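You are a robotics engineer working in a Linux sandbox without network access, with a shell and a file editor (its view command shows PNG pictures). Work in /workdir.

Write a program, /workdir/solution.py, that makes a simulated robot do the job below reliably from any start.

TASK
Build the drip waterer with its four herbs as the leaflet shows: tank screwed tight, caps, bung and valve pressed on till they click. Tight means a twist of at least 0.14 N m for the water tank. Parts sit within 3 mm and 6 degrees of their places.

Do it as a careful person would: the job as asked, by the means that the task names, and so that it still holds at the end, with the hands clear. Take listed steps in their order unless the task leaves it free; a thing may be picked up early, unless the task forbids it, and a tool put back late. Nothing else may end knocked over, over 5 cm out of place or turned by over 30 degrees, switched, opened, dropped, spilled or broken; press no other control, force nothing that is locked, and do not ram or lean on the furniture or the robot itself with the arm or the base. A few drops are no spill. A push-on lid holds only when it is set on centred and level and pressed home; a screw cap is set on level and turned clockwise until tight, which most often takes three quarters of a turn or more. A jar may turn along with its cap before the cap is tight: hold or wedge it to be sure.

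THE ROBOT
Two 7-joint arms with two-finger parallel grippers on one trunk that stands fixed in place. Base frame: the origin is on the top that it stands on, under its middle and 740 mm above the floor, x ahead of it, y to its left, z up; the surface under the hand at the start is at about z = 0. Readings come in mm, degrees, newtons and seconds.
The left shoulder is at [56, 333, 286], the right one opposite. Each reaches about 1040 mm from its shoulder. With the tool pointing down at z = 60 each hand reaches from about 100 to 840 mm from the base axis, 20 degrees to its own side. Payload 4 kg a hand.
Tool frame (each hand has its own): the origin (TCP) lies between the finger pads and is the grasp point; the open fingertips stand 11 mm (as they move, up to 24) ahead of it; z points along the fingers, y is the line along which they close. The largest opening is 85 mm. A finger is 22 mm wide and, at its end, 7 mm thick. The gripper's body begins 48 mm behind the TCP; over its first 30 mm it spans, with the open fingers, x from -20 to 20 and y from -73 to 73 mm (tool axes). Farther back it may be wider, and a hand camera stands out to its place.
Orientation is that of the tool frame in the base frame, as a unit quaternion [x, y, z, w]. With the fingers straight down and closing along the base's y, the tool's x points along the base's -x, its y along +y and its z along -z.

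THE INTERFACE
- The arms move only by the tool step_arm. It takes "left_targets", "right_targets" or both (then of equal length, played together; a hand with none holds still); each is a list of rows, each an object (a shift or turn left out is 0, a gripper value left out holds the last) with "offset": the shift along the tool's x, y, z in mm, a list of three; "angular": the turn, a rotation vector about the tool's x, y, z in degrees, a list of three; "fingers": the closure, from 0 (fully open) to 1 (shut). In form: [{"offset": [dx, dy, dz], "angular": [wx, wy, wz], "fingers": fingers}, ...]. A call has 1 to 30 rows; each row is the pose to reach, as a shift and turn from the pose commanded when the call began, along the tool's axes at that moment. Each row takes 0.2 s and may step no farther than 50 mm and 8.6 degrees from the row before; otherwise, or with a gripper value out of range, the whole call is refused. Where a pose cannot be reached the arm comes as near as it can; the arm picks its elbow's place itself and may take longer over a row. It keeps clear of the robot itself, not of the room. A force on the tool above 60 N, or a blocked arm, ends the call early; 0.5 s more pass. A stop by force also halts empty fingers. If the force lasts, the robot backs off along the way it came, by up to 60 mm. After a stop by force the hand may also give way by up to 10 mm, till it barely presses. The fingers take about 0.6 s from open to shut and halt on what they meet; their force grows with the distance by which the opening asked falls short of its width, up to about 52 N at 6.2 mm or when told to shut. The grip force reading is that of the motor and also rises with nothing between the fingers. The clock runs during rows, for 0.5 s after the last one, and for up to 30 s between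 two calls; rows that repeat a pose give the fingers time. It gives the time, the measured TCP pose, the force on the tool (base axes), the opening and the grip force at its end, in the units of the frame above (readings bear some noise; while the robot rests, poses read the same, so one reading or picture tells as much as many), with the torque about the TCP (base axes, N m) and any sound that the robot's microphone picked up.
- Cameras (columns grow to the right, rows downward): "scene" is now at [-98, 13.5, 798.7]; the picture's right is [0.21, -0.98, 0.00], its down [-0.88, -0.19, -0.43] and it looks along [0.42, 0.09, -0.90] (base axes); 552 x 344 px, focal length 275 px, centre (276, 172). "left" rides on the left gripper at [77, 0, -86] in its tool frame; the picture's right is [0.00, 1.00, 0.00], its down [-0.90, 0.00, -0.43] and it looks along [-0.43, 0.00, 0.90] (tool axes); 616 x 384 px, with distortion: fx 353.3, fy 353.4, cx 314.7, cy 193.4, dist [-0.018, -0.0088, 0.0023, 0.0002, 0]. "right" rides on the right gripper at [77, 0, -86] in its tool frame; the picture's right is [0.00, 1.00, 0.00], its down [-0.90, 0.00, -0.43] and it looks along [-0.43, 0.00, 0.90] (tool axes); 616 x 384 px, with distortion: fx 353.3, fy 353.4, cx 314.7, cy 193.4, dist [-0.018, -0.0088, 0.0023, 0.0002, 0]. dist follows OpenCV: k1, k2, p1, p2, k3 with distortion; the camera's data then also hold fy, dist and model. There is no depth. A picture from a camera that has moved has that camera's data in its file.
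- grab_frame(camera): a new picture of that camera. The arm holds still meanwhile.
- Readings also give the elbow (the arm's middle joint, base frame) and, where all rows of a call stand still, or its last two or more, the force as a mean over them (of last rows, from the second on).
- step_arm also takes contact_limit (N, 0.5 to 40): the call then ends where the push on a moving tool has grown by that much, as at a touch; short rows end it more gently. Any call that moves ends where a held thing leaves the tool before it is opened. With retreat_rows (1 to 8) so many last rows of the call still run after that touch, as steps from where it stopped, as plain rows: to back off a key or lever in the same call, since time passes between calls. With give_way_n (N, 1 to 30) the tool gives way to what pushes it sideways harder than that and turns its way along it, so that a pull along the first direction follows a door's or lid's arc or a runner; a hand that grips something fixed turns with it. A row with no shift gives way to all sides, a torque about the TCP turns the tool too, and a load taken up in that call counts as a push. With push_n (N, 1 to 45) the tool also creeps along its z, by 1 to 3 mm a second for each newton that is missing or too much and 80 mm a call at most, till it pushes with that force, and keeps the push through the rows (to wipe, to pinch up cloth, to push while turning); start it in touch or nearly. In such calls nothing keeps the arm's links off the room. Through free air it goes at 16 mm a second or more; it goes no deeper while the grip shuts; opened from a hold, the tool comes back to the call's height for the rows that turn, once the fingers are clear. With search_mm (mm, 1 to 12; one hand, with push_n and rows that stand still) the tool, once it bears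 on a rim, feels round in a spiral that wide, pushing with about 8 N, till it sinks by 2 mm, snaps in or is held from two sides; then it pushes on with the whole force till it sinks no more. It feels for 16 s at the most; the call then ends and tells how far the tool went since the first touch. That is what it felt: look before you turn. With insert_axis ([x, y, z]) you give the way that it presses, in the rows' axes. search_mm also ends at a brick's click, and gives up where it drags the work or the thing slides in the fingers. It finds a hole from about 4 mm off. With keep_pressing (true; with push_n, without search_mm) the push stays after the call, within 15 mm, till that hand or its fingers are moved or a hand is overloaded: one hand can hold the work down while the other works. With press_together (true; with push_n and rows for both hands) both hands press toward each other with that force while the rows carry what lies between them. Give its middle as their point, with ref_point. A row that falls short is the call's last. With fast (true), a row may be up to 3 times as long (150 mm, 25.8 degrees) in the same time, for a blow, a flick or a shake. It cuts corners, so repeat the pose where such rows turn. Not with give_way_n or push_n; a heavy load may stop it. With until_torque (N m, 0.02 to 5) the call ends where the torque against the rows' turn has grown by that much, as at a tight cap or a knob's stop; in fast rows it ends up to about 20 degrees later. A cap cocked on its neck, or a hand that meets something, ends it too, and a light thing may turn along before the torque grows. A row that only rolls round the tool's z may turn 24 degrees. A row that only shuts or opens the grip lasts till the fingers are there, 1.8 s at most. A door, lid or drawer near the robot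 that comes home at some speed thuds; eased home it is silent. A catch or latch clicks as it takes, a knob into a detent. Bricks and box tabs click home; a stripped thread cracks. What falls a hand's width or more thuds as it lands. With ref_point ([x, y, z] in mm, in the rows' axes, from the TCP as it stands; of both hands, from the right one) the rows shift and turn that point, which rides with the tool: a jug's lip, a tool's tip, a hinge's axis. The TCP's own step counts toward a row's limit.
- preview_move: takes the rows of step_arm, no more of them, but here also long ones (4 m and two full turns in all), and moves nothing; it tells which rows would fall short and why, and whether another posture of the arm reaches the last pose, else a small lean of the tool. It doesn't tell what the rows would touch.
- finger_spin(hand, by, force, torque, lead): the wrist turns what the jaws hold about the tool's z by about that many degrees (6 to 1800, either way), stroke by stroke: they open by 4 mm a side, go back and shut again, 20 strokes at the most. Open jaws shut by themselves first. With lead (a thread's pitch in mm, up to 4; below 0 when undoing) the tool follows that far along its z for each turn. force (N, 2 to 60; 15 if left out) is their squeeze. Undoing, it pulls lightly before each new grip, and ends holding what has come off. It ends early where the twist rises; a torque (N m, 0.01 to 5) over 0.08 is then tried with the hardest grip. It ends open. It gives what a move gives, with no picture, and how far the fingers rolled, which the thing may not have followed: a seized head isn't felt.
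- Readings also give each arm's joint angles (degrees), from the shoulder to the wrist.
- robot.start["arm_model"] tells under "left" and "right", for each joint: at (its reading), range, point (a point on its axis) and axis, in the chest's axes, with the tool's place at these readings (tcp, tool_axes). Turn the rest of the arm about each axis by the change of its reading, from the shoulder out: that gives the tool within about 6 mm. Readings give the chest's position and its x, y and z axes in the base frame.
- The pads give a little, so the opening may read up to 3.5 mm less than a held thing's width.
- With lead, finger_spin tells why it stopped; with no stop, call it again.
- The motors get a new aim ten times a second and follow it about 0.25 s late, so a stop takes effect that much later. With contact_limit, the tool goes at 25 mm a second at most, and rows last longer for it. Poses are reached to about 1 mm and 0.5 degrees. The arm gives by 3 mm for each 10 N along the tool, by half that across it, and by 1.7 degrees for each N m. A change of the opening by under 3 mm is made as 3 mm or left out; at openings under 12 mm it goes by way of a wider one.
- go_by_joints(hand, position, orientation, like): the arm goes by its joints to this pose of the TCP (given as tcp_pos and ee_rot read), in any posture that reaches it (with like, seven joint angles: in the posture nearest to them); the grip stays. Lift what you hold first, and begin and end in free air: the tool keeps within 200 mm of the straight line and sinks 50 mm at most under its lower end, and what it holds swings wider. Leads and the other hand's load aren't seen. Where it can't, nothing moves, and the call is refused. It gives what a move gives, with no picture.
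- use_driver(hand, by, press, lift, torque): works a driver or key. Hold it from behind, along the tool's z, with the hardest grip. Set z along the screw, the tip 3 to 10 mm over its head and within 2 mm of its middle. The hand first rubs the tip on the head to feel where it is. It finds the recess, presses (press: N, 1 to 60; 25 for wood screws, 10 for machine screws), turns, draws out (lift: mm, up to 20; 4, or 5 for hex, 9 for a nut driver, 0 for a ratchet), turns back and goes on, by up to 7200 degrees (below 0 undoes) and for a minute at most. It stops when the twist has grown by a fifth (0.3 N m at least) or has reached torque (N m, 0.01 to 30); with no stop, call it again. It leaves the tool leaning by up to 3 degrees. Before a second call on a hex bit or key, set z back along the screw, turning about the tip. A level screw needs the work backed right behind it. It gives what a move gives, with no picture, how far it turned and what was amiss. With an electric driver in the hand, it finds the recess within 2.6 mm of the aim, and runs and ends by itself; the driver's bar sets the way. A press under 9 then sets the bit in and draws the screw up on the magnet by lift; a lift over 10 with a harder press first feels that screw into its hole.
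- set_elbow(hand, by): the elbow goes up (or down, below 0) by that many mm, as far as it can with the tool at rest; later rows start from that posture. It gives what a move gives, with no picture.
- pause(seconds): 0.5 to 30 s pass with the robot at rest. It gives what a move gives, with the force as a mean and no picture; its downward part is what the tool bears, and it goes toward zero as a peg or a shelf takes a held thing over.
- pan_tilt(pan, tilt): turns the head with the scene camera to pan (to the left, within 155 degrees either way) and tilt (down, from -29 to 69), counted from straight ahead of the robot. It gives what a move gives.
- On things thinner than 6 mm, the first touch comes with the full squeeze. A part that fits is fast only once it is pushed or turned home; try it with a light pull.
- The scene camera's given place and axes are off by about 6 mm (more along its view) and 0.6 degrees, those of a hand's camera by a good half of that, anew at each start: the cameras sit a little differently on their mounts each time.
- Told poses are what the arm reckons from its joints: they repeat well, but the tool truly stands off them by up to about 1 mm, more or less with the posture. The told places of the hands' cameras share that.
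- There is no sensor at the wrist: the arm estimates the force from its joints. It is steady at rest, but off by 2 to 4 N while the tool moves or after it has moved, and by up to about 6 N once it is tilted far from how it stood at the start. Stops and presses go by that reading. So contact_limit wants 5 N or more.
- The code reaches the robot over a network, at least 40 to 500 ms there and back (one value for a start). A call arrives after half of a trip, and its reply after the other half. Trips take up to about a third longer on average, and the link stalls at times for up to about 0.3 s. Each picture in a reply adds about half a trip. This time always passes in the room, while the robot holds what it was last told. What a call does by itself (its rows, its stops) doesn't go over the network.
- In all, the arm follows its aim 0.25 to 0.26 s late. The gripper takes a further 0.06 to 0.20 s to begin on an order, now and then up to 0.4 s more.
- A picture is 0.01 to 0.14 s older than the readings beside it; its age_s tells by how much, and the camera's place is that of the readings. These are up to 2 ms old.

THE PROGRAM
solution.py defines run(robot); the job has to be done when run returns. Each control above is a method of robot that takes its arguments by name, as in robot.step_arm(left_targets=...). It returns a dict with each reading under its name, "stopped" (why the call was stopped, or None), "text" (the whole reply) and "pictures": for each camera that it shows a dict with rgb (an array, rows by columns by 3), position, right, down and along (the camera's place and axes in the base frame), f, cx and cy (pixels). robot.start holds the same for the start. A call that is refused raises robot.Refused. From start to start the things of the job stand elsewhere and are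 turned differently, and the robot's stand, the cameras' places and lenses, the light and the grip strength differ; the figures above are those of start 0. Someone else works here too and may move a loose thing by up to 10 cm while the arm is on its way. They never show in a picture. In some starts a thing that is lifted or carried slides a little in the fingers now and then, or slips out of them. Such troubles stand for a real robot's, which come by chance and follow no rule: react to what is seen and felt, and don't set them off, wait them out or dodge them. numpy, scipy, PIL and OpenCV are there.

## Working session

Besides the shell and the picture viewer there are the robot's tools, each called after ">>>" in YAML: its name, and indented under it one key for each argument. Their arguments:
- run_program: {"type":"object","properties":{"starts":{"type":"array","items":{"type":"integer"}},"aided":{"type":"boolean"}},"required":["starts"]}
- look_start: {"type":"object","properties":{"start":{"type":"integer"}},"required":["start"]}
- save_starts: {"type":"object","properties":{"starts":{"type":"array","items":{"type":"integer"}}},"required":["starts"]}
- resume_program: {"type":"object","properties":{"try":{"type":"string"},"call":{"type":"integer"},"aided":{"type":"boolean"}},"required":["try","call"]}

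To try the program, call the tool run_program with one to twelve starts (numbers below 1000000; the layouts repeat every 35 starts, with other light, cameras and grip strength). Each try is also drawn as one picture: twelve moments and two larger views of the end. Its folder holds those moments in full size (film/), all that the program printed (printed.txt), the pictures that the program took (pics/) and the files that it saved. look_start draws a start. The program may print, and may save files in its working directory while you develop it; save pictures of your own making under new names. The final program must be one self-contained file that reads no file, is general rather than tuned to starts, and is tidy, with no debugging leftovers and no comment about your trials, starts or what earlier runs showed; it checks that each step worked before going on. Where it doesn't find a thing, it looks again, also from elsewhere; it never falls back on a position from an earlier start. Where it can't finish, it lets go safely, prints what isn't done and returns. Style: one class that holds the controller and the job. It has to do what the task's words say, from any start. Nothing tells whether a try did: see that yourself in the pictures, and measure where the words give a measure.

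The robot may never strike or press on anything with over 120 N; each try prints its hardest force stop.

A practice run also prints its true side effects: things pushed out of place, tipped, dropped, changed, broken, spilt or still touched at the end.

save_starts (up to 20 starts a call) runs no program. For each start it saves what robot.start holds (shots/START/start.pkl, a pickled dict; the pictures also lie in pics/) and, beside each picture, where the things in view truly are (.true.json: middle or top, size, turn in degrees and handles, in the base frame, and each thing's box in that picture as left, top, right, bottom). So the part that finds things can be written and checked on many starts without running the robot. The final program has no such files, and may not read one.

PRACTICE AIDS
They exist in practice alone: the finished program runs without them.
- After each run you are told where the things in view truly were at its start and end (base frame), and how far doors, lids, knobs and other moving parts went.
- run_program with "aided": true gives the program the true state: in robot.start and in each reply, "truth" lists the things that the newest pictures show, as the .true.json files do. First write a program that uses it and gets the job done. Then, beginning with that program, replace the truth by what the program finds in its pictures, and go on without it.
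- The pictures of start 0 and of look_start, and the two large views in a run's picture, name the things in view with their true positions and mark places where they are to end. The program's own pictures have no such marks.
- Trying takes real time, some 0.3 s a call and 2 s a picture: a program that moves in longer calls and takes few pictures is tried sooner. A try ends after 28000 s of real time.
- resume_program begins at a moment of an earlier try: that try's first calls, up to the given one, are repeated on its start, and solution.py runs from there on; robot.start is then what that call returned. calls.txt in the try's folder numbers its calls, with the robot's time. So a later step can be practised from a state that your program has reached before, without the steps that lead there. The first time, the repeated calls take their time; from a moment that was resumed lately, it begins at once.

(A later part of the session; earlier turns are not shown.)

```bash
cd /workdir && cat src/c_see.py
```

```text
# ---------------------------------------------------------------------------- pictures

CHANNELS = {"light": (0.33, 0.34, 0.33), "black": (-0.5, -0.4, -0.1), "white": (0, 0, 1), "clear": (-1, 0, 1),
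            "red": (1, -1, 0), "clay": (1.5, -1.5, 0), "yellow": (0, 1, -1), "blue": (-1, 0, 1),
            "green": (-1, 1, 0), "metal": (0, 0, 0), "any": (0, 0, 0)}


def project(view, points):
    """Pixels of the points; those behind or far beside the camera land outside the picture."""
    local = apply(inverse(view.camera), points)
    x, y = np.clip(local[:, :2] / np.maximum(local[:, 2:], 5.0), -2, 2).T
    k1, k2, p1, p2 = view.distortion[:4]
    r2 = x * x + y * y
    gain = 1 + k1 * r2 + k2 * r2 * r2
    return np.c_[x * gain + 2 * p1 * x * y + p2 * (r2 + 2 * x * x),
                 y * gain + 2 * p2 * x * y + p1 * (r2 + 2 * y * y)] * view.focal + view.centre


def ground(view, pixels, z):
    """Where the pixels' rays meet the level z."""
    flat = (np.array(pixels, float).reshape(-1, 1, 2) - view.centre) / view.focal
    flat = cv2.undistortPoints(flat, np.eye(3), view.distortion)[:, 0]
    rays = np.c_[flat, np.ones(len(flat))] @ view.camera[:3, :3].T
    eye = view.camera[:3, 3]
    return eye + rays * (z - eye[2]) / np.minimum(rays[:, 2:], -0.05)


def framed(view, pixels, border=4):
    return np.all((pixels > border) & (pixels < np.array(view.rgb.shape[1::-1]) - 1 - border), axis=1)


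def in_sight(tools, points, opening):
    """The share of the points that a hand's camera would show past the fingers, for each tool pose."""
    local = apply(inverse(tools), points)
    rays = apply(inverse(CAMERA), local)
    shown = np.all(np.abs(rays[..., :2]) < rays[..., 2:] * [0.85, 0.52], axis=2)
    hand = gather([(np.eye(4), piece) for piece in fingers(opening) + HAND_BODY[:1]])
    return (shown & ~hidden(CAMERA[:3, 3], local.reshape(-1, 3), hand).reshape(shown.shape)).mean(1)


def sample(image, pixels):
    pixels = pixels.astype(np.float32)
    return cv2.remap(image, pixels[..., 0], pixels[..., 1], cv2.INTER_LINEAR, borderMode=cv2.BORDER_REPLICATE)


def outline(view, kind, pose, solids):
    """Points (in its own frame) on a thing's visible edges, their outward directions and colour channels."""
    form, eye = SHAPES[kind], view.camera[:3, 3]
    hulls, edges = [], []
    for piece in form.pieces:
        if apply(inverse(view.camera) @ pose, piece.points)[:, 2].min() < 15:
            continue
        pixels = project(view, apply(pose, piece.points))
        order = cv2.convexHull(pixels.astype(np.float32), returnPoints=False)[::-1, 0]
        hulls.append(pixels[order])
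        if piece.colour in CHANNELS:
            edges.append((piece.points[order], piece.points[np.roll(order, -1)], piece.colour, len(hulls) - 1))
    for edge in form.rims:
        if angle(pose[:3, :3] @ edge.normal, eye - apply(pose, edge.start)[0]) < 68:
            edges.append((edge.start, edge.end, edge.colour, -1))
    if not edges:
        return np.zeros((3, 0, 3))
    start, end = (np.vstack([edge[k] for edge in edges]) for k in (0, 1))
    channels = np.vstack([np.tile(CHANNELS[edge[2]], (len(edge[0]), 1)) for edge in edges])
    owner = np.concatenate([np.full(len(edge[0]), edge[3]) for edge in edges])
    lengths = np.linalg.norm(project(view, apply(pose, end)) - project(view, apply(pose, start)), axis=1)
    counts = np.clip(np.diff(np.r_[0, np.cumsum(lengths / 3).round()]), 0, 24).astype(int)
    index = np.repeat(np.arange(len(counts)), counts)
    share = (np.concatenate([np.arange(n) for n in counts]) + 0.5) / counts[index]
    points = start[index] + share[:, None] * (end - start)[index]
    placed = apply(pose, points)
    pixels = project(view, placed)
    along = unit(project(view, apply(pose, points + 0.01 * (end - start)[index])) - pixels)
    keep = framed(view, pixels) & ~hidden(eye, placed, solids, pad=1.5)
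    for number, hull in enumerate(hulls):
        sides = unit(np.roll(hull, -1, 0) - hull)
        depth = (pixels[:, None] - hull)[..., 0] * sides[:, 1] - (pixels[:, None] - hull)[..., 1] * sides[:, 0]
        keep &= (depth.min(1) < -1.5) | np.isin(owner[index], (number, -1))
    on_rim = keep & (owner[index] < 0)
    keep[on_rim] = ~hidden(eye, placed[on_rim] + unit(eye - placed[on_rim]), gather([(pose, p) for p in form.pieces]))
    return points[keep], np.c_[-along[:, 1], along[:, 0]][keep], channels[index][keep]


def edge_offsets(view, pixels, outward, channels, reach):
    """How far out along each direction the picture's edge lies, and how clear it is.

    An edge is a drop in the colour channel, or a strong change of any sort; with a channel of zeros, any change.
    """
    steps = np.arange(-np.ceil(reach) - 1, np.ceil(reach) + 1.1, 0.5)
    values = sample(view.logs, pixels[:, None] + steps[:, None] * outward[:, None])
    change = values[:, :-4] - values[:, 4:]
    drop = np.linalg.norm(change, axis=2) * np.where(channels.any(1), 0.3, 1)[:, None]
    drop = np.maximum(drop, (change * channels[:, None]).sum(2))
    best = np.argmax(np.minimum(drop, 0.3 * drop + 0.2) * np.exp(-0.5 * (steps[2:-2] / reach) ** 2), axis=1)
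    offsets, across = steps[2:-2][best], np.linspace(-2, 2, 9)
    for _ in range(2):
        colours = sample(view.rgb, pixels[:, None] + (offsets[:, None] + across)[..., None] * outward[:, None])
        change = colours[:, :1] - colours[:, -1:]
        inside = ((colours - colours[:, -1:]) * change).sum(2) / ((change ** 2).sum(2) + 1e-6)
        offsets = offsets + np.clip(0.5 * np.clip(inside, 0, 1).sum(1) - 2.25, -0.8, 0.8)
    return offsets, np.clip(drop[np.arange(len(best)), best] / 0.1 - 0.5, 0, 1)


def compare(view, solids, kind, poses, span):
    """How far a picture's edges lie from a thing's outline at the first pose, and how the others move that outline."""
    points, outward, channels = outline(view, kind, poses[0], solids)
    if not len(points):
        return None
    pixels, *nudged = (project(view, apply(pose, points)) for pose in poses)
    errors, clear = edge_offsets(view, pixels, outward, channels, span)
    return Record(errors=errors, clear=clear, moves=((nudged - pixels) * outward).sum(2).T)


def align(looks, kind, pose, spread, frame=None, reach=3.0):
    """Fits a thing's pose to the edges in pictures, given as (view, solids) pairs.

    spread: how far the pose may be off, along and about the axes of frame (by default level
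    axes at the thing's middle); reach: how many mm to look for the edges.  The result's
    support is the share of the visible outline that the pictures confirm.
    """
    if frame is None:
        frame = shift(*middle(kind, pose))
    spread, change, local, view = np.array(spread, float), np.zeros(6), inverse(frame) @ pose, looks[0][0]
    free, zoom = np.flatnonzero(spread), view.focal[0] / np.linalg.norm(frame[:3, 3] - view.camera[:3, 3])
    # One more unknown moves all edges outward alike, so that a slightly wrong size isn't read as distance.
    stiffness, reach = np.r_[spread[free], 0.1 + 0.1 * zoom] ** -2, max(2.5, reach * zoom)
    for span in np.r_[np.geomspace(reach, 2, 2 + int(np.log2(reach))), 1.5]:
        poses = [frame @ twist(change + nudge) @ local for nudge in np.r_[np.zeros((1, 6)), 0.01 * np.eye(6)[free]]]
        edges = join(compare(*look, kind, poses, span) for look in looks)
        if not edges:
            return Record(pose=pose, change=change, count=0, support=0.0)
        left, slopes = edges.errors, np.c_[edges.moves / 0.01, np.ones(len(edges.errors))]
        weight = edges.clear * min(1, 50 * len(looks) / len(left)) / (0.3 + 0.2 * zoom) ** 2
        for scale in np.array([4, 2, 1, 1]) * max(0.6, span / 5):
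            weights = weight / (1 + (left / scale) ** 2)
            normal = slopes.T @ (slopes * weights[:, None]) + np.diag(stiffness)
            step = np.linalg.solve(normal, slopes.T @ (edges.errors * weights) - np.r_[change[free], 0] * stiffness)
            left = edges.errors - slopes @ step
        change[free] += step[:-1]
    return Record(pose=frame @ twist(change) @ local, change=change, count=len(left),
                  support=((np.abs(left) < 1.2) & (edges.clear > 0.4)).sum() / max(len(left), 12))


def middle(kind, pose):
    return apply(pose, SHAPES[kind].points.max(0)[None] * UP / 2)[0]


def resting(kind, tilt, heading, x, y, level=0.0):
    """The pose of a thing that lies with its middle over (x, y)."""
    pose = turn(z=heading) @ turn(y=tilt)
    pose[:3, 3] = (np.array([x, y, 0.0]) - middle(kind, pose)) * [1, 1, 0]
    return shift(z=level - lowest(kind, pose)) @ pose


def open_pixels(view, solids, bench=None):
    """Which pixels look at the bench top with no solid between; with the bench's pose, at this kit's bay."""
    rows, columns = view.rgb.shape[:2]
    spots = ground(view, grid(range(2, rows, 4), range(2, columns, 4))[:, ::-1], 2.0)
    free = ~hidden(view.camera[:3, 3], spots, solids, pad=2.0)
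    if bench is not None:
        spots = apply(inverse(bench), spots)[:, :2]
        free &= np.all((spots > BAY[0] - 10) & (spots < BAY[1] + 10), 1)
    return cv2.resize(cv2.erode(np.uint8(free).reshape(rows // 4, -1), np.ones((3, 3))), (columns, rows)) > 0


def from_above(view, image, xs, ys, z):
    """An image laid on the level z; what the picture doesn't show is 0."""
    pixels = project(view, grid(xs, ys, [z]))
    return sample(image, pixels.reshape(len(xs), len(ys), 2)) * framed(view, pixels, 1).reshape(len(xs), len(ys))


def evidence(view, valid, plate=False):
    """For each colour, how much every pixel speaks for it (1) or against it (-1); 0 where it isn't valid.

    plate: the pixels at which the ground is the grey base instead of wood.
    """
    warmth, tint = np.moveaxis(view.logs @ np.float32([[0.55, 0.83], [0.28, -1.38], [-0.83, 0.55]]), 2, 0)
    light = view.logs[..., 1]
    wood = valid & (warmth > 0.27) & (np.abs(tint) < 0.14)
    if wood.sum() > 2000:
        tint = tint - np.median(tint[wood])
    paleness = np.percentile(np.r_[warmth[valid & (np.abs(tint) < 0.14)], 0.5], 80) - warmth
    wood = (wood & (np.abs(tint) < 0.08)).astype(np.float32)

    def nearby(values, usual):
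        for size, weight in ((161, 0.002), (35, 0.03)):
            usual = (cv2.blur(values * wood, (size, size)) + weight * usual) / (cv2.blur(wood, (size, size)) + weight)
        return usual

    shade, pale = nearby(light, np.median(light)) - light, 1 - warmth / nearby(warmth, 0.5)
    plate = plate & (pale > 0.4)
    if plate.any():
        shade[plate] = np.median(light[plate]) - light[plate]
        pale[plate], paleness[plate] = np.maximum(-shade[plate], 0), 0
    plain = (0.17 - np.abs(tint)) / 0.05
    maps = {"red": [(tint - 0.42) / 0.15], "clay": [(tint - 0.1) / 0.06, (0.55 - tint) / 0.1],
            "yellow": [(warmth - 2.5 * tint - 1.15) / 0.2, (warmth - 0.6) / 0.15], "blue": [(-warmth - 0.17) / 0.12],
            "green": [(-tint - 0.16) / 0.08, (0.6 - warmth) / 0.1, (warmth + 0.55) / 0.1],
            "black": [(shade + 0.6 * pale - 0.55) / 0.2, (shade - 0.1) / 0.15, plain + 1],
            "plate": [(pale - 0.55) / 0.15, plain], "white": [(pale - 0.4) / 0.15, plain, (0.75 - shade) / 0.2],
            "clear": [(pale - 0.3) / 0.25, plain], "paper": [(paleness - 0.29) / 0.06], "hole": [(shade - 0.45) / 0.25]}
    maps = {colour: np.clip(np.min(parts, axis=0), -1, 1) * valid for colour, parts in maps.items()}
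    for colour in ("red", "yellow", "blue"):
        maps[colour] = np.maximum(maps[colour], -np.clip((view.rgb.max(2) - 18) / 20, 0, 1))
    clutter = np.max([maps[colour] for colour in maps if colour != "hole"] + [np.float32(0.3) * ~valid], axis=0)
    return {**maps, "soil": np.maximum(maps["black"], maps["green"]), "metal": maps["white"],
            "clutter": clutter, "valid": np.float32(valid)}


def stencils(view, kind, pose, origin, scale, size):
    """The thing's picture, as one mask for each of its colours."""
    def mask(points):
        pixels = (project(view, apply(pose, points)) - origin) * scale
        hull = cv2.convexHull((16 * (pixels - 0.5 * unit(pixels - pixels.mean(0)))).astype(np.int32))
        return cv2.fillConvexPoly(np.zeros((size, size), np.float32), hull, 1, shift=4)

    if kind == "tank" and pose[2, 2] > 0.9:
        # Upright, the clear tank shows only its rim and, through its mouth, its floor.
        outer, mouth, floor = (mask(circle(radius, z, 24)) for radius, z in ((30, 100), (26.3, 100), (27, 17.5)))
        return {"clear": outer - mouth, "green": mouth * floor}
    pieces, masks, covered = [piece for piece in SHAPES[kind].pieces if piece.colour], {}, 0
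    for piece in sorted(pieces, key=lambda piece: np.linalg.norm((pose @ piece.frame - view.camera)[:3, 3])):
        shown = mask(piece.points) * (1 - covered)
        masks[piece.colour], covered = masks.get(piece.colour, 0) + shown, covered + shown
    return masks


def match(view, maps, kind, poses, slack, size=64):
    """Slides a thing from the poses over the bench, by up to slack, to where its colours fit best."""
    centre = middle(kind, poses[0])
    scale = size * apply(inverse(view.camera), centre[None])[0, 2] / (2.6 * SHAPES[kind].size * view.focal[0])
    margin = int(size * slack / (2.6 * SHAPES[kind].size)) + 1
    pixel = project(view, centre[None])[0]
    origin = pixel - size / 2 / scale
    warp = np.c_[scale * np.eye(2), margin - scale * origin]
    colours = {piece.colour for piece in SHAPES[kind].pieces if piece.colour} | {"valid", "clutter"}
    crops = {colour: cv2.warpAffine(maps[colour], warp, (size + 2 * margin,) * 2) for colour in colours}
    best = None
    for pose in poses:
        masks = stencils(view, kind, pose, origin, scale, size)
        whole = sum(masks.values())
        ring = cv2.dilate(whole, np.ones((11, 11))) - cv2.dilate(whole, np.ones((5, 5)))
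        masks["clutter"] = -ring * whole.sum() / (ring.sum() + 1)
        scores = sum(cv2.matchTemplate(crops[colour], mask, cv2.TM_CCORR) for colour, mask in masks.items())
        row, column = np.unravel_index(np.argmax(scores), scores.shape)
        score = scores[row, column]
        if best is None or score > best.area * scale ** 2:
            move = ground(view, pixel + np.array([column - margin, row - margin]) / scale, centre[2])[0] - centre
            shown = (crops["valid"][row:row + size, column:column + size] * whole).sum() / (whole.sum() + 1)
            best = Record(kind=kind, pose=shift(*move) @ pose, area=score / scale ** 2,
                          quality=score / (whole.sum() + 1), shown=shown)
    return best


def recognise(view, maps, kind, x, y, slack, level=0.0):
    """The best of all the ways in which a thing can lie near (x, y)."""
    form, found = SHAPES[kind], []
    for tilt in form.rests:
        span = 360 if tilt % 180 else 90 if form.square else 1
        poses = [resting(kind, tilt, heading, x, y, level) for heading in range(0, span, 15)]
        pose = match(view, maps, kind, poses, slack).pose
        around = shift(*middle(kind, pose))
        poses = [around @ turn(z=by) @ inverse(around) @ pose for by in (range(-9, 10, 3) if span > 1 else [0])]
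        found.append(match(view, maps, kind, poses, 0.2 * form.size))
    return max(found, key=lambda each: each.area * (1.04 if each is found[0] else 1))


def mottling(view, solids, kind, pose):
    """How uneven (0 to 1) a picture is where a thing's plain top should show."""
    form, eye = SHAPES[kind], view.camera[:3, 3]
    face = np.vstack([circle(share * form.plain, form.points[:, 2].max(), 12) for share in np.linspace(0.15, 0.75, 5)])
    face = face[framed(view, project(view, apply(pose, face))) & ~hidden(eye, apply(pose, face), solids, pad=1.5)]
    if not form.plain or len(face) < 30 or angle(pose[:3, 2], eye - pose[:3, 3]) > 65:
        return 0.0
    light = sample(view.logs, project(view, apply(pose, face))[None])[0].mean(1)
    return np.clip(np.std(light - face @ np.linalg.lstsq(face, light, rcond=None)[0]) / 0.08 - 0.8, 0, 1)


def favour(looks, kind, pose):
    """What speaks for a pose besides its outline: a usual tilt does, a mottled top doesn't."""
    usual = abs(angle(pose[:3, 2], UP) - SHAPES[kind].rests[0]) < 5
    return 0.08 * usual - 0.15 * max(mottling(*look, kind, pose) for look in looks)


def settle(looks, maps, kind, pose):
    """Fits a thing on the bench to the edges in its pictures, from this pose and from all other ways to lie there.

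    looks: (view, solids) pairs, the newest first; the older ones count where they still show the thing.
    """
    form, view, poses = SHAPES[kind], looks[0][0], [pose]
    for tilt in form.rests if len(form.rests) > 1 else ():
        for heading in range(0, 360 if tilt % 180 else 1, 20):
            guess = resting(kind, tilt, heading, *middle(kind, pose)[:2])
            poses.append(match(view, maps, kind, [guess], 0.8 * form.size).pose)
    fits = [align(looks[:1], kind, pose, [3, 3, 0, 0, 0, 6 * (form.square or abs(pose[2, 2]) < 0.9)], reach=4)
            for pose in poses]
    fits = sorted(fits, key=lambda fit: -fit.support)[:8]
    supports = [[fit.support for fit in fits]] + [
        [align([look], kind, fit.pose, [1, 1, 0, 0, 0, 1], reach=2).support for fit in fits] for look in looks[1:]]
    scores = np.mean([row for row in supports if max(row) > 0.6 or row is supports[0]], axis=0)
    return fits[np.argmax(scores + [favour(looks, kind, fit.pose) for fit in fits])]


def tumbled(kind, centre, pitch):
    """Poses of a thing with its middle at a point, at all tilts and headings in steps of pitch degrees."""
    turns = [turn(z=heading) @ turn(y=tilt) for tilt in range(0, 181, pitch)
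             for heading in range(0, 360 if tilt % 180 or SHAPES[kind].square else 1, pitch)]
    return shift(*centre) @ np.array(turns) @ shift(*-middle(kind, np.eye(4)))


def meeting(eyes, points):
    """The point nearest to the rays from the eyes through the points; where they leave it open, near the points."""
    rays = unit(np.subtract(points, eyes))
    across = 1.001 * np.eye(3) - rays[:, :, None] * rays[:, None]
    return np.linalg.solve(across.sum(0), np.einsum("nij,nj->i", across, points))


def perch(looks, maps, kind, place):
    """Fits a thing that may lie at any tilt and height near a place to several pictures, each with its evidence."""
    pairs, eyes = [(view, each) for (view, _), each in zip(looks, maps)], [view.camera[:3, 3] for view, _ in looks]

    def located(poses, slack):
        return meeting(eyes, [middle(kind, match(*pair, kind, poses, slack).pose) for pair in pairs])

    centre = located(tumbled(kind, place, 30), SHAPES[kind].size + 15)
    poses = np.array([shift(*located([pose], 12) - centre) @ pose for pose in tumbled(kind, centre, 18)])
    areas = [sum(match(*pair, kind, [pose], 2).area for pair in pairs) for pose in poses]
    fits = [align(looks, kind, pose, [4, 4, 4, 9, 9, 9], reach=5) for pose in poses[np.argsort(areas)[-12:]]]
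    fits = [align(looks, kind, fit.pose, [2, 2, 2, 5, 5, 5]) for fit in fits]
    fits.append(align(looks, kind, poses[0], [4, 4, 4, 0, 0, 9], reach=5))
    fits = [Record(**vars(fit), perched=True) for fit in fits if lowest(kind, fit.pose) > -4]
    for pair in pairs:
        pose = recognise(*pair, kind, *centre[:2], SHAPES[kind].size).pose
        fits.append(Record(**vars(align(looks, kind, pose, [4, 4, 0, 0, 0, 9], reach=5)), perched=False))
    return max(fits, key=lambda fit: fit.support + favour(looks, kind, fit.pose))


def patches(view, maps, kind):
    """Places on the bench where the picture has a patch of one of a thing's colours and of about its size."""
    form, found = SHAPES[kind], []
    for colour in dict.fromkeys(piece.colour for piece in form.pieces):
        mask = cv2.morphologyEx((maps[colour] > 0).astype(np.uint8), cv2.MORPH_OPEN, np.ones((2, 2)))
        _, _, stats, centres = cv2.connectedComponentsWithStats(mask)
        places = ground(view, centres, middle(kind, resting(kind, form.rests[0], 0, 0, 0))[2])
        areas = stats[:, 4] * (apply(inverse(view.camera), places)[:, 2] / view.focal[0] / form.size) ** 2
        found += [places[k] for k in np.argsort(-areas) if k and 0.13 < areas[k] < 5]
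    return found


def erase(view, maps, kind, pose):
    """Takes the pixels that a thing explains out of the evidence."""
    covered = np.zeros(view.rgb.shape[:2], np.uint8)
    for piece in SHAPES[kind].pieces:
        cv2.fillConvexPoly(covered, cv2.convexHull(project(view, apply(pose, piece.points)).astype(np.int32)), 1)
    covered = cv2.dilate(covered, np.ones((3, 3))) > 0
    for image in maps.values():
        image[covered] = 0


def sightings(view, maps, kinds, hints):
    """The parts of these kinds that a picture shows, at patches of their colours or near (kind, place) hints."""
    taken = []
    for seeds in (hints, []):
        seeds = seeds + [(kind, place) for kind in kinds for place in patches(view, maps, kind)]
        readings = [recognise(view, maps, kind, *place[:2], 0.7 * SHAPES[kind].size) for kind, place in seeds]
        for reading in sorted(readings, key=lambda each: -each.area * abs(each.quality)):
            found = match(view, maps, reading.kind, [reading.pose], 0)
            if found.shown > 0.6 and found.quality > 0.45:
                taken.append(found)
                erase(view, maps, found.kind, found.pose)
    return taken


def leaflet_edges(view, paper, poses, gap):
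    """For each pose, the share of the leaflet's foot and sides that has paper on the inside only."""
    foot, sides = grid([0], np.linspace(-200, 200, 28), [0]), grid([0], [-210, 210], np.arange(10, 150, 15))
    out = gap * np.sign(sides) * [0, 1, 0]
    inner = apply(LEANING, np.vstack([foot + gap * UP, sides - out]))
    outer = np.vstack([foot - [gap, 0, 0], apply(LEANING, sides + out)])
    pixels = [project(view, apply(poses, points).reshape(-1, 3)) for points in (inner, outer)]
    inside, outside = (sample(paper, each.reshape(len(poses), -1, 2)) for each in pixels)
    return (np.maximum(np.minimum(inside, -outside), 0) * framed(view, pixels[1]).reshape(inside.shape)).mean(1)


def same_turn(thing, pose):
    """Of the poses that look the same for a standing thing, the one nearest to its last."""
    if abs(pose[2, 2]) < 0.9 or thing.pose[2, 2] * pose[2, 2] < 0.9:
        return pose
    spin = untwist(inverse(pose) @ thing.pose)[5]
    return pose @ turn(z=90 * np.round(spin / 90) if SHAPES[thing.kind].square else spin)


def hollow(view, solids, at, radius):
    """How much darker a hole at this pose is than the face round it; 0 if it doesn't show."""
    inner, outer = (apply(at, circle(size, 0, 12)) for size in (0.5 * radius, radius + 2.2))
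    if hidden(view.camera[:3, 3], outer, solids).any() or not framed(view, project(view, outer)).all():
        return 0.0
    return np.subtract(*(np.median(sample(view.logs[..., 1], project(view, ring)[None])) for ring in (outer, inner)))
```

```bash
cd /workdir && cat src/d_arm.py src/e_look.py
```

```text
class Builder:
    """The controller of both arms, and the job."""

    def __init__(self, robot):
        self.robot = robot
        self.readings = dict(robot.start)
        self.arms = {hand: self.arm_model(hand) for hand in HANDS}
        self.things = []
        self.held = None
        self.heard = ""
        self.lost = []
        self.fumbled = None
        self.amiss = []
        self.random = np.random.default_rng(0)

    # ------------------------------------------------------------------- kinematics

    def arm_model(self, hand):
        model, chest = self.readings["arm_model"][hand], np.array(self.readings["chest position"]) * UP
        axes, tool = unit(np.array(model["axis"], float)), shift(*np.add(model["tcp"], chest))
        tool[:3, :3] = Rotation.from_matrix(np.transpose(model["tool_axes"])).as_matrix()
        arm = Record(hand=hand, at=np.array(model["at"]), axes=axes, points=np.add(model["point"], chest), tool=tool,
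                     limits=np.array(model["range"], float), cross=np.array([np.cross(np.eye(3), a) for a in axes]),
                     mount=None, trust=0.0, parked=False)
        arm.limits[:3] = [-155, 155], [-55, 126], [-155, 155]  # beyond these, the robot may pick another posture
        straight, points, axes = (value[0] for value in self.forward(arm, np.zeros((1, 7))))
        arm.straight, arm.signs = straight[:3, :3], np.sign(axes[range(7), [2, 1, 2, 1, 2, 1, 2]])
        arm.shoulder = np.r_[points[0, :2], points[1, 2]]
        arm.lengths = np.diff([points[1, 2], points[3, 2], points[5, 2], straight[2, 3]])
        arm.column = [lathe([(0, 48), (230, 48)], at=shift(*points[0, :2])),
                      lathe([(200, 70), (340, 70)], at=shift(*points[0, :2]))]
        return arm

    @staticmethod
    def forward(arm, joints):
        """Tool poses, and the joints' points and axes, for rows of joint angles."""
        angles = np.radians(joints - arm.at)[:, :, None, None]
        turns = np.eye(3) + np.sin(angles) * arm.cross + (1 - np.cos(angles)) * (arm.cross @ arm.cross)
        pose, points, axes = np.tile(np.eye(4), (len(joints), 1, 1)), [], []
        for k in range(7):
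            points.append(pose[:, :3, :3] @ arm.points[k] + pose[:, :3, 3])
            axes.append(pose[:, :3, :3] @ arm.axes[k])
            pose[:, :3, :3] = pose[:, :3, :3] @ turns[:, k]
            pose[:, :3, 3] = points[k] - pose[:, :3, :3] @ arm.points[k]
        return pose @ arm.tool, np.stack(points, 1), np.stack(axes, 1)

    def follow(self, arm, joints, tools, rounds=5):
        """Moves the joints by the least amount to the tool poses; also tells which get there."""
        for _ in range(rounds):
            now, points, axes = self.forward(arm, joints)
            spin = tools[:, :3, :3] @ now[:, :3, :3].transpose(0, 2, 1)
            error = np.c_[(tools - now)[:, :3, 3] / 1000, (spin - spin.transpose(0, 2, 1))[:, [2, 0, 1], [1, 2, 0]] / 2]
            slopes = np.concatenate([np.cross(axes, now[:, None, :3, 3] - points) / 1000, axes], 2)
            square = slopes.transpose(0, 2, 1) @ slopes + 1e-5 * np.eye(6)
            step = np.degrees(slopes @ np.linalg.solve(square, error[..., None]))[..., 0]
            joints = joints + step * np.minimum(1, 20 / (np.abs(step).max(1, keepdims=True) + 1e-9))
        spare = np.minimum(joints - arm.limits[:, 0], arm.limits[:, 1] - joints)
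        return joints, (np.abs(error).max(1) < 1e-3) & np.all(spare > [6, 4, 6, 2.5, 6, 4, 6], 1) & (joints[:, 3] > 16)

    def postures(self, arm, tools):
        """Joint angles that reach the tool poses, with the elbow swung to many places, and each one's pose."""
        upper, fore, hand = arm.lengths
        reach = tools[:, :3, 3] - hand * tools[:, :3, 2] - arm.shoulder
        bends = ((reach ** 2).sum(1) - upper ** 2 - fore ** 2) / (2 * upper * fore)
        pairs = grid(np.flatnonzero((bends > -0.85) & (bends < 0.97)), np.arange(-90, 91, 18))
        index, swing = pairs[:, 0], np.radians(pairs[:, 1:])
        bend, out = np.arccos(bends[index, None]), unit(reach[index])
        high = unit(UP - out * out[:, 2:])
        high = np.cos(swing) * high + np.sin(swing) * np.cross(out, high)
        lift = np.arctan2(fore * np.sin(bend), upper + fore * np.cos(bend))
        frames = [np.stack([np.sin(a) * out - np.cos(a) * high, np.cross(high, out),
                            np.cos(a) * out + np.sin(a) * high], 2) for a in (lift, lift - bend)]
        wrist = frames[1].transpose(0, 2, 1) @ tools[index, :3, :3] @ arm.straight.T
        seeds = np.vstack([np.c_[a, bend, b] for a in zyz(frames[0]) for b in zyz(wrist)])
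        index = np.tile(index, 4)
        joints, good = self.follow(arm, (np.degrees(seeds) * arm.signs + 180) % 360 - 180, tools[index], 4)
        return joints[good], index[good]

    # --------------------------------------------------------------------- readings

    def joints(self, arm):
        return np.array(self.readings[arm.hand + "_joint angles"], float)

    def tool(self, arm):
        pose = shift(*self.readings[arm.hand + "_tcp_pos"])
        pose[:3, :3] = Rotation.from_quat(self.readings[arm.hand + "_ee_rot"]).as_matrix()
        return pose

    def opening(self, arm):
        return float(np.clip(self.readings[arm.hand + "_opening"], 0, 85))

    def other(self, arm):
        return self.arms[HANDS[arm.hand == HANDS[0]]]

    # ------------------------------------------------------------------- free space

    def links(self, arm, joints):
        """The upper arm and the forearm."""
        points = self.forward(arm, joints[None])[1][0]
        pieces = []
        for start, end, radius in ((points[1], points[3], 68), (points[3], points[5], 62)):
            at = shift(*start) @ turn(*angle(UP, end - start) * unit(np.cross(UP, end - start)))
            pieces.append(lathe([(-50, radius), (np.linalg.norm(end - start) + 50, radius)], at=at, sides=8))
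        return pieces

    def solids(self, arm=None, without=(), seeing=False, now=True):
        """What is in the way of an arm or a camera: now, or else once the other arm is parked."""
        placed = [(thing.pose, piece) for thing in self.things if thing.state != ("unseen" if seeing else "held")
                  and not any(thing is skipped for skipped in without) for piece in SHAPES[thing.kind].pieces]
        placed += [(np.eye(4), piece) for piece in (MAST if seeing else MAST + HEAD_ROOM)]
        for each in self.arms.values():
            placed += [(np.eye(4), piece) for piece in each.column]
            if seeing or each is not arm:
                placed += [(np.eye(4), piece) for piece in self.links(each, self.joints(each) if now else PARKED)]
            if seeing or (now and each is not arm):
                body = HAND_BODY[:1] if each is arm else HAND_BODY
                placed += [(self.tool(each), piece) for piece in body + fingers(self.opening(each))]
        return gather(placed)

    @staticmethod
    def hand_balls(opening, cargo=None):
        """Balls that fill the hand and what it carries, a (kind, pose in the tool) pair."""
        centres, radii = balls(fingers(opening) + HAND_BODY)
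        if cargo is None:
            return centres, radii
        inner, sizes = balls(SHAPES[cargo[0]].pieces)
        return np.vstack([centres, apply(cargo[1], inner)]), np.r_[radii, sizes]

    @staticmethod
    def hand_gaps(tools, hand, solids):
        """Room between the hand, at each tool pose, and each of the solids near it."""
        centres, radii = hand
        size = (np.linalg.norm(centres + 110 * UP, axis=1) + radii).max()
        near = (gaps(apply(tools, -110 * UP[None]), np.array([size]), solids) < 40).any(0)
        near[0] = True
        return gaps(apply(tools, centres), radii, Record(**{key: part[near] for key, part in vars(solids).items()}))

    def arm_gaps(self, arm, joints, solids):
        """The least room between the links and the solids, or between the hand and its own upper arm."""
        tools, points, _ = self.forward(arm, joints)
        shoulder, elbow, wrist = points[:, 1, None], points[:, 3, None], points[:, 5, None]
        upper = shoulder + np.array([0.45, 0.65, 0.85, 1])[:, None] * (elbow - shoulder)
        fore = elbow + np.array([0.2, 0.4, 0.6, 0.8, 1])[:, None] * (wrist - elbow)
        room = gaps(np.concatenate([upper, fore], 1), np.array([55, 55, 68, 74, 66, 52, 50, 58, 64.0]), solids).min(1)
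        hand = apply(tools, np.array([[0, 0, -10], [0, 0, -80], [55, 0, -120], [0, 0, -190.0]]))
        own = np.linalg.norm(hand[:, :, None] - upper[:, None], axis=3).min((1, 2)) - 125
        return np.minimum(room, own)

    def options(self, arm, starts, ends, hands, solids, near=0.5, then=np.eye(4)):
        """Postures for straight moves from the start poses to the end poses, with their costs in seconds.

        hands: the hand's balls on the way and at the end; then: a further move that the arm has to be able to make.
        """
        steps = [(starts, hands[0], 8.0), (0.6 * starts + 0.4 * ends, hands[0], near),
                 (0.25 * starts + 0.75 * ends, hands[0], near), (ends, hands[0], near), (ends, hands[1], near)]
        alive, cost = np.arange(len(starts)), np.zeros(len(starts))
        for tools, hand, least in steps[::-1]:
            if len(alive):
                room = self.hand_gaps(tools[alive], hand, solids)
                cost[alive] += 2 * np.exp(-np.maximum(room[:, 1:], 0) / 6).sum(1)
                alive = alive[room.min(1) > least]
        first, index = self.postures(arm, starts[alive])
        index = alive[index]
        last, good = self.follow(arm, first, ends[index], 4)
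        beyond, fine = self.follow(arm, last, then @ ends[index], 3)
        first, last, beyond, index = (values[good & fine] for values in (first, last, beyond, index))
        if not len(index):
            return None
        room = np.minimum(self.arm_gaps(arm, first, solids), self.arm_gaps(arm, last, solids))
        spare = np.min([np.minimum(q - arm.limits[:, 0], arm.limits[:, 1] - q) for q in (first, last, beyond)], axis=0)
        cost = (cost[index] + 20 * np.exp(-room / 25) + (8 * np.exp(-spare / [12, 6, 12, 3, 12, 6, 12])).sum(1)
                + np.exp(-np.minimum(np.abs(first), np.abs(last))[:, [1, 5]] / 10) @ [4, 12]
                + np.abs(last - first).max(1) / 8)
        good = room > 12
        return Record(joints=first[good], index=index[good], cost=cost[good]) if good.any() else None

    @staticmethod
    def duration(a, b):
        return cdist(np.atleast_2d(a), np.atleast_2d(b), "chebyshev") / 20

    def route(self, arm, goal):
        """Joint angles to pass on a free way from here to the goal, or None."""
        solids = self.solids(arm)
        cargo = (self.held.thing.kind, self.held.grip) if self.held and self.held.arm is arm else None
        hand = self.hand_balls(self.opening(arm), cargo)

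        def room(joints):
            tools = self.forward(arm, joints)[0]
            free = np.minimum(self.hand_gaps(tools, hand, solids).min(1), self.arm_gaps(arm, joints, solids))
            return np.minimum(free, tools[:, 0, 3] - self.one("bench").pose[0, 3] - BAY[0, 0]) if cargo else free

        def passable(a, b):
            tcp = self.forward(arm, np.linspace(a, b, 9))[0][:, :3, 3]
            length = max(np.linalg.norm(np.diff(tcp, axis=0), axis=1).sum(), 4 * np.abs(b - a).max())
            joints = np.linspace(a, b, 3 + int(length / 14))
            from_ends = np.abs(joints[:, None] - ends).max(2)
            needed = np.minimum(16, (at_ends - 1 + 0.7 * from_ends).min(1))
            return all(np.all(room(joints[k::3]) > needed[k::3]) for k in (1, 0, 2))

        ends = np.array([self.joints(arm), goal])
        at_ends, tools, nodes, raised = room(ends), self.forward(arm, ends)[0], [ends], ends
        for height in (50, 110, 180, 260):
            raised, good = self.follow(arm, raised, shift(z=height) @ tools, 6)
            nodes.append(raised[good])
        nodes, verdicts = np.vstack(nodes), {}
        for scatter in (0, 10, 20, 30, 45, 15, 60):
            if scatter:
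                share = np.clip(self.random.uniform(-0.4, 1.4, (80, 1)), 0, 1)
                extra = ends[0] + share * (ends[1] - ends[0]) + self.random.normal(0, scatter, (80, 7))
                extra = np.clip(extra, arm.limits[:, 0] + 10, arm.limits[:, 1] - 10)
                nodes = np.vstack([nodes, extra[room(extra) > 30][:24]])
            times = self.duration(nodes, nodes) + cdist(nodes, nodes) / 200 + 1
            for (a, b), verdict in verdicts.items():
                times[a, b] = times[b, a] = times[a, b] * verdict
            for _ in range(40):
                before = dijkstra(times, indices=0, return_predecessors=True)[1]
                if before[1] < 0:
                    break
                path = [1]
                while path[0]:
                    path.insert(0, before[path[0]])
                for a, b in zip(path, path[1:]):
                    if (a, b) not in verdicts:
                        verdicts[a, b] = passable(nodes[a], nodes[b])
                    if not verdicts[a, b]:
                        times[a, b] = times[b, a] = 0
                        break
                else:
                    return nodes[path[1:]]
        return None

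    # ----------------------------------------------------------------------- motion

    def command(self, name, **arguments):
        """Calls the robot, keeps the readings and notices when a held part has gone."""
        reply = getattr(self.robot, name)(**arguments)
        self.readings.update(reply)
        self.heard += reply.get("heard") or ""
        if self.held:
            arm, thing = self.held.arm, self.held.thing
            thing.pose = self.tool(arm) @ self.held.grip
            if self.opening(arm) < self.held.width - 3.4 or "left the tool" in (reply.get("stopped") or ""):
                self.forget(thing)
                self.held, self.fumbled, form = None, self.held, SHAPES[thing.kind]
                form.rests, form.falls = form.rests + form.falls, ()
                raise RuntimeError(f"the {thing.kind} slipped out of the fingers")
        return reply

    def glide(self, arm, *goals, pace=30.0, opening=None, **limits):
        """Moves the tool straight to each pose in turn, by up to pace mm a row."""
        moves = [np.zeros(6)]
        for goal in goals:
            move = untwist(inverse(self.tool(arm)) @ goal)
            way = move - moves[-1]
            count = int(max(np.linalg.norm(way[:3]) / pace, np.linalg.norm(way[3:]) / 6)) + 1
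            moves += list(np.linspace(moves[-1], move, count + 1)[1:])
        grip = {} if opening is None else {"fingers": float(np.clip(1 - opening / 85, 0, 1))}
        rows = [{"offset": list(move[:3]), "angular": list(move[3:]), **grip} for move in moves[1:]]
        return self.command("step_arm", **{arm.hand + "_targets": rows}, **limits)

    def set_fingers(self, arm, opening):
        rows = [{"fingers": float(np.clip(1 - opening / 85, 0, 1))}] * 2
        return self.command("step_arm", **{arm.hand + "_targets": rows})

    def swing(self, arm, goal, stride=140):
        """Moves straight in the joints, in short pieces, as only their ends are sure to lie on that line.

        Tells whether the arm got there; if it meets something, it goes back by a piece.
        """
        def go(joints):
            tool = self.forward(arm, joints[None])[0][0]
            return self.command("go_by_joints", hand=arm.hand, position=list(tool[:3, 3]), like=list(joints),
                                orientation=list(Rotation.from_matrix(tool[:3, :3]).as_quat()))["stopped"]

        start = self.joints(arm)
        tcp = self.forward(arm, np.linspace(start, goal, 11))[0][:, :3, 3]
        length = np.linalg.norm(np.diff(tcp, axis=0), axis=1).sum() / (2 if tcp[:, 2].min() > 400 else 1)
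        line = np.linspace(start, goal, int(max(length, 2 * np.abs(goal - start).max()) / stride) + 2)
        for last, joints in zip(line, line[1:]):
            try:
                if go(joints):
                    go(last)
                    return False
            except self.robot.Refused:
                if stride < 30 or not self.swing(arm, joints, stride / 2.5):
                    return False
            if np.abs(np.subtract(*self.forward(arm, np.array([joints, self.joints(arm)]))[1])).max() > 60:
                return False
        return True

    def travel(self, arm, choices):
        """Goes to the cheapest of the postures that has a free way to it; tells which, or None."""
        goals, costs = choices.joints, choices.cost.copy()
        for _ in range(5):
            best = np.argmin(costs)
            if np.isinf(costs[best]):
                break
            way = self.route(arm, goals[best])
            if way is not None and all(self.swing(arm, joints) for joints in way):
                return best
            costs[np.abs(goals - goals[best]).max(1) < 35] += np.inf if way is None else 10
        return None

    def park(self, arm):
        """Raises the arm over its own shoulder, where it is out of the other's way."""
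        goals = np.array([PARKED + [pan, 0, 0, 0, 0, 0, roll] for pan in (0, -15, 15) for roll in range(-135, 136, 45)])
        room = self.hand_gaps(self.forward(arm, goals)[0], self.hand_balls(85), self.solids(arm)).min(1)
        costs = np.where(room > 20, np.abs(goals - self.joints(arm))[:, 6] / 20 + np.abs(goals[:, 0]), np.inf)
        arm.parked = self.travel(arm, Record(joints=goals, cost=costs)) is not None

    def handover(self, arm):
        """What it costs to work with this arm next."""
        return 12 * (not self.other(arm).parked)

    def engage(self, arm):
        """Makes an arm the working one, with the other parked."""
        if not self.other(arm).parked:
            self.park(self.other(arm))
        arm.parked = False

    # ---------------------------------------------------------------------- looking

    def one(self, kind):
        found = [thing for thing in self.things if thing.kind == kind]
        return min(found, key=lambda thing: thing.state == "loose", default=None)

    def add(self, kind, pose, state):
        self.things.append(Record(kind=kind, pose=pose, parent=None, perched=False, quality=1.0))
        self.renew(self.things[-1], state)
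        return self.things[-1]

    @staticmethod
    def renew(thing, state="loose"):
        """Clears the record of the looks at a thing and of the failed tries to pick it up."""
        vars(thing).update(state=state, range=1000.0, looks=[], inspected=False, bumps=[],
                           misses=dict.fromkeys(HANDS, 0))

    def forget(self, *gone):
        self.things = [thing for thing in self.things if not any(thing is each for each in gone)]
        self.lost += gone

    def picture(self, arm=None):
        """A new picture from a hand's camera, or else from the head's."""
        name = arm.hand if arm else "scene"
        shot = self.robot.grab_frame(camera=name)["pictures"][name]
        camera = shift(*shot["position"])
        camera[:3, :3] = Rotation.from_matrix(np.c_[shot["right"], shot["down"], shot["along"]]).as_matrix()
        rgb = cv2.GaussianBlur(shot["rgb"].astype(np.float32), (0, 0), 0.6)
        view = Record(arm=arm, camera=camera, rgb=rgb, logs=np.log(rgb + 8),
                      focal=np.array([shot["f"], shot.get("fy", shot["f"])]), centre=np.array([shot["cx"], shot["cy"]]),
                      distortion=np.array(shot.get("dist", np.zeros(5)), float))
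        if arm:
            self.calibrate(view)
        return view

    def calibrate(self, view):
        """Corrects a hand camera's place by where the open fingers show in its pictures."""
        arm, tool = view.arm, self.tool(view.arm)
        if arm.mount is None:
            arm.mount = inverse(tool) @ view.camera
        if arm.trust < 0.93 and self.opening(arm) > 84.5:
            looks = [(view, gather([(np.eye(4), MAST[0])]))]
            fit = align(looks, "open hand", tool, [3, 3, 3, 0, 0, 0.3], tool, reach=7)
            if fit.support > max(0.6, arm.trust):
                arm.mount, arm.trust = inverse(fit.pose) @ view.camera, fit.support
        view.camera = tool @ arm.mount

    def find_bench(self):
        """Finds the bench's far right corner, where the wood ends against the walls."""
        pitch, depth = 5, 800
        xs, ys = np.arange(-450, 1100, pitch), np.arange(-1500, 600, pitch)
        close = (np.abs(xs - 200) < 250)[:, None] & (np.abs(ys) < 420)
        wood = np.zeros((len(xs), len(ys)))
        pan = self.readings["head pan, tilt"][0]
        for aim in (pan - 35, pan):
            self.command("pan_tilt", pan=aim, tilt=62)
            view = self.picture()
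            shown = from_above(view, open_pixels(view, self.solids(seeing=True)).astype(np.float32), xs, ys, 0) > 0.9
            warmth = from_above(view, view.logs[..., 0] - view.logs[..., 1], xs, ys, 0)
            usual = np.percentile(warmth[shown & close], 60) if (shown & close).any() else 0.3
            wood += shown * np.clip(warmth - usual + 0.055, -0.04, 0.04)
        total = np.cumsum(np.cumsum(wood[:, ::-1], 1)[:, ::-1], 0)
        inside = total[depth // pitch:] - total[:-depth // pitch]
        row, column = np.unravel_index(np.argmax(inside), inside.shape)
        self.add("bench", shift(xs[row] + depth, ys[column]), "fixed")

    def viewpoints(self, arm, target, distances, avoid, along, now):
        """Postures in which the arm's camera shows the target well."""
        cameras = np.array([shift(*target) @ turn(z=bearing) @ turn(y=lean) @ shift(z=distance) @ turn(z=yaw - bearing)
                            @ turn(x=172) for distance in distances for lean in (0, 20, 38)
                            for bearing in (range(0, 360, 60) if lean else [0]) for yaw in range(0, 360, 45)])
        tools, rays = cameras @ inverse(CAMERA), cameras[:, :3, 3] - target
        blocking = self.solids(arm, self.of_state("unseen") + [self.one("base")], now=now)
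        sight = gaps(target + np.linspace(0.2, 1, 14)[:, None] * rays[:, None], np.zeros(14), blocking).min(1)
        keep = (tools[:, 2, 2] < -0.5) & (tools[:, 0, 3] > -40) & (sight > min(8, sight.max() - 1))
        tools, rays, hand = tools[keep], rays[keep], self.hand_balls(85)
        found = self.options(arm, tools, tools, (hand, hand), self.solids(arm, now=now), near=15)
        if found:
            slant = np.minimum(angle(rays, along), angle(rays, -along))
            extra = slant / 8 + np.maximum(0, slant - 55) + np.maximum(0, 150 - tools[:, 2, 3]) / 2
            for tool in avoid:
                extra += np.maximum(0, 100 - angle(tools[:, :3, 1], tool[:3, 1])) / 4
                extra += np.maximum(0, 30 - angle(rays, (tool @ CAMERA)[:3, 3] - target))
            found.cost += extra[found.index] + self.duration(self.joints(arm), found.joints)[0]
        return found

    def look_at(self, target, distances, avoid=(), along=UP):
        """Takes a picture of a point with the arm that does it best: along an axis, and not from the tools to avoid."""
        costs = [(self.viewpoints(arm, target, distances, avoid, along, False), arm) for arm in self.arms.values()]
        costs = [(found.cost.min() + self.handover(arm), arm) for found, arm in costs if found]
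        for _, arm in sorted(costs, key=lambda pair: pair[0]):
            self.engage(arm)
            found = self.viewpoints(arm, target, distances, avoid, along, True)
            if found and self.travel(arm, found) is not None:
                if self.opening(arm) < 80 and not (self.held and self.held.arm is arm):
                    self.set_fingers(arm, 85)
                return self.picture(arm)
        return None

    def sweep(self, cells, centre, distances, radius=190):
        """Yields pictures until every cell of the bench top has been in one, or can't be seen."""
        while len(cells):
            crowd = (cdist(cells, cells) < radius).sum(1)
            target = cells[np.argmax(crowd - np.linalg.norm(cells - centre, axis=1) / 12)]
            view = self.look_at(target, distances)
            done = np.linalg.norm(cells - target, axis=1) < 45
            if view:
                eye, solids = view.camera[:3, 3], self.solids(view.arm, self.of_state("loose"), seeing=True)
                done |= (framed(view, project(view, cells), 30) & ~hidden(eye, cells + 20 * UP, solids, pad=12)
                         & (angle(eye - cells, UP) < 45))
                yield view
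            cells = cells[~done]

    def of_state(self, *states):
        return [thing for thing in self.things if thing.state in states]

    def bay_cells(self, pitch=40, level=0.0):
        """Free points at a level all over the bench top between the right wall and the neighbouring kit."""
        cells = grid(*(np.arange(low + pitch / 2, high, pitch) for low, high in BAY.T), [level])
        cells = apply(self.one("bench").pose, cells)
        solids = self.solids(without=self.of_state("unseen", "loose"), now=False)
        return cells[gaps(cells[:, None] + 22 * UP, np.zeros(1), solids).min(1) > 15]
```

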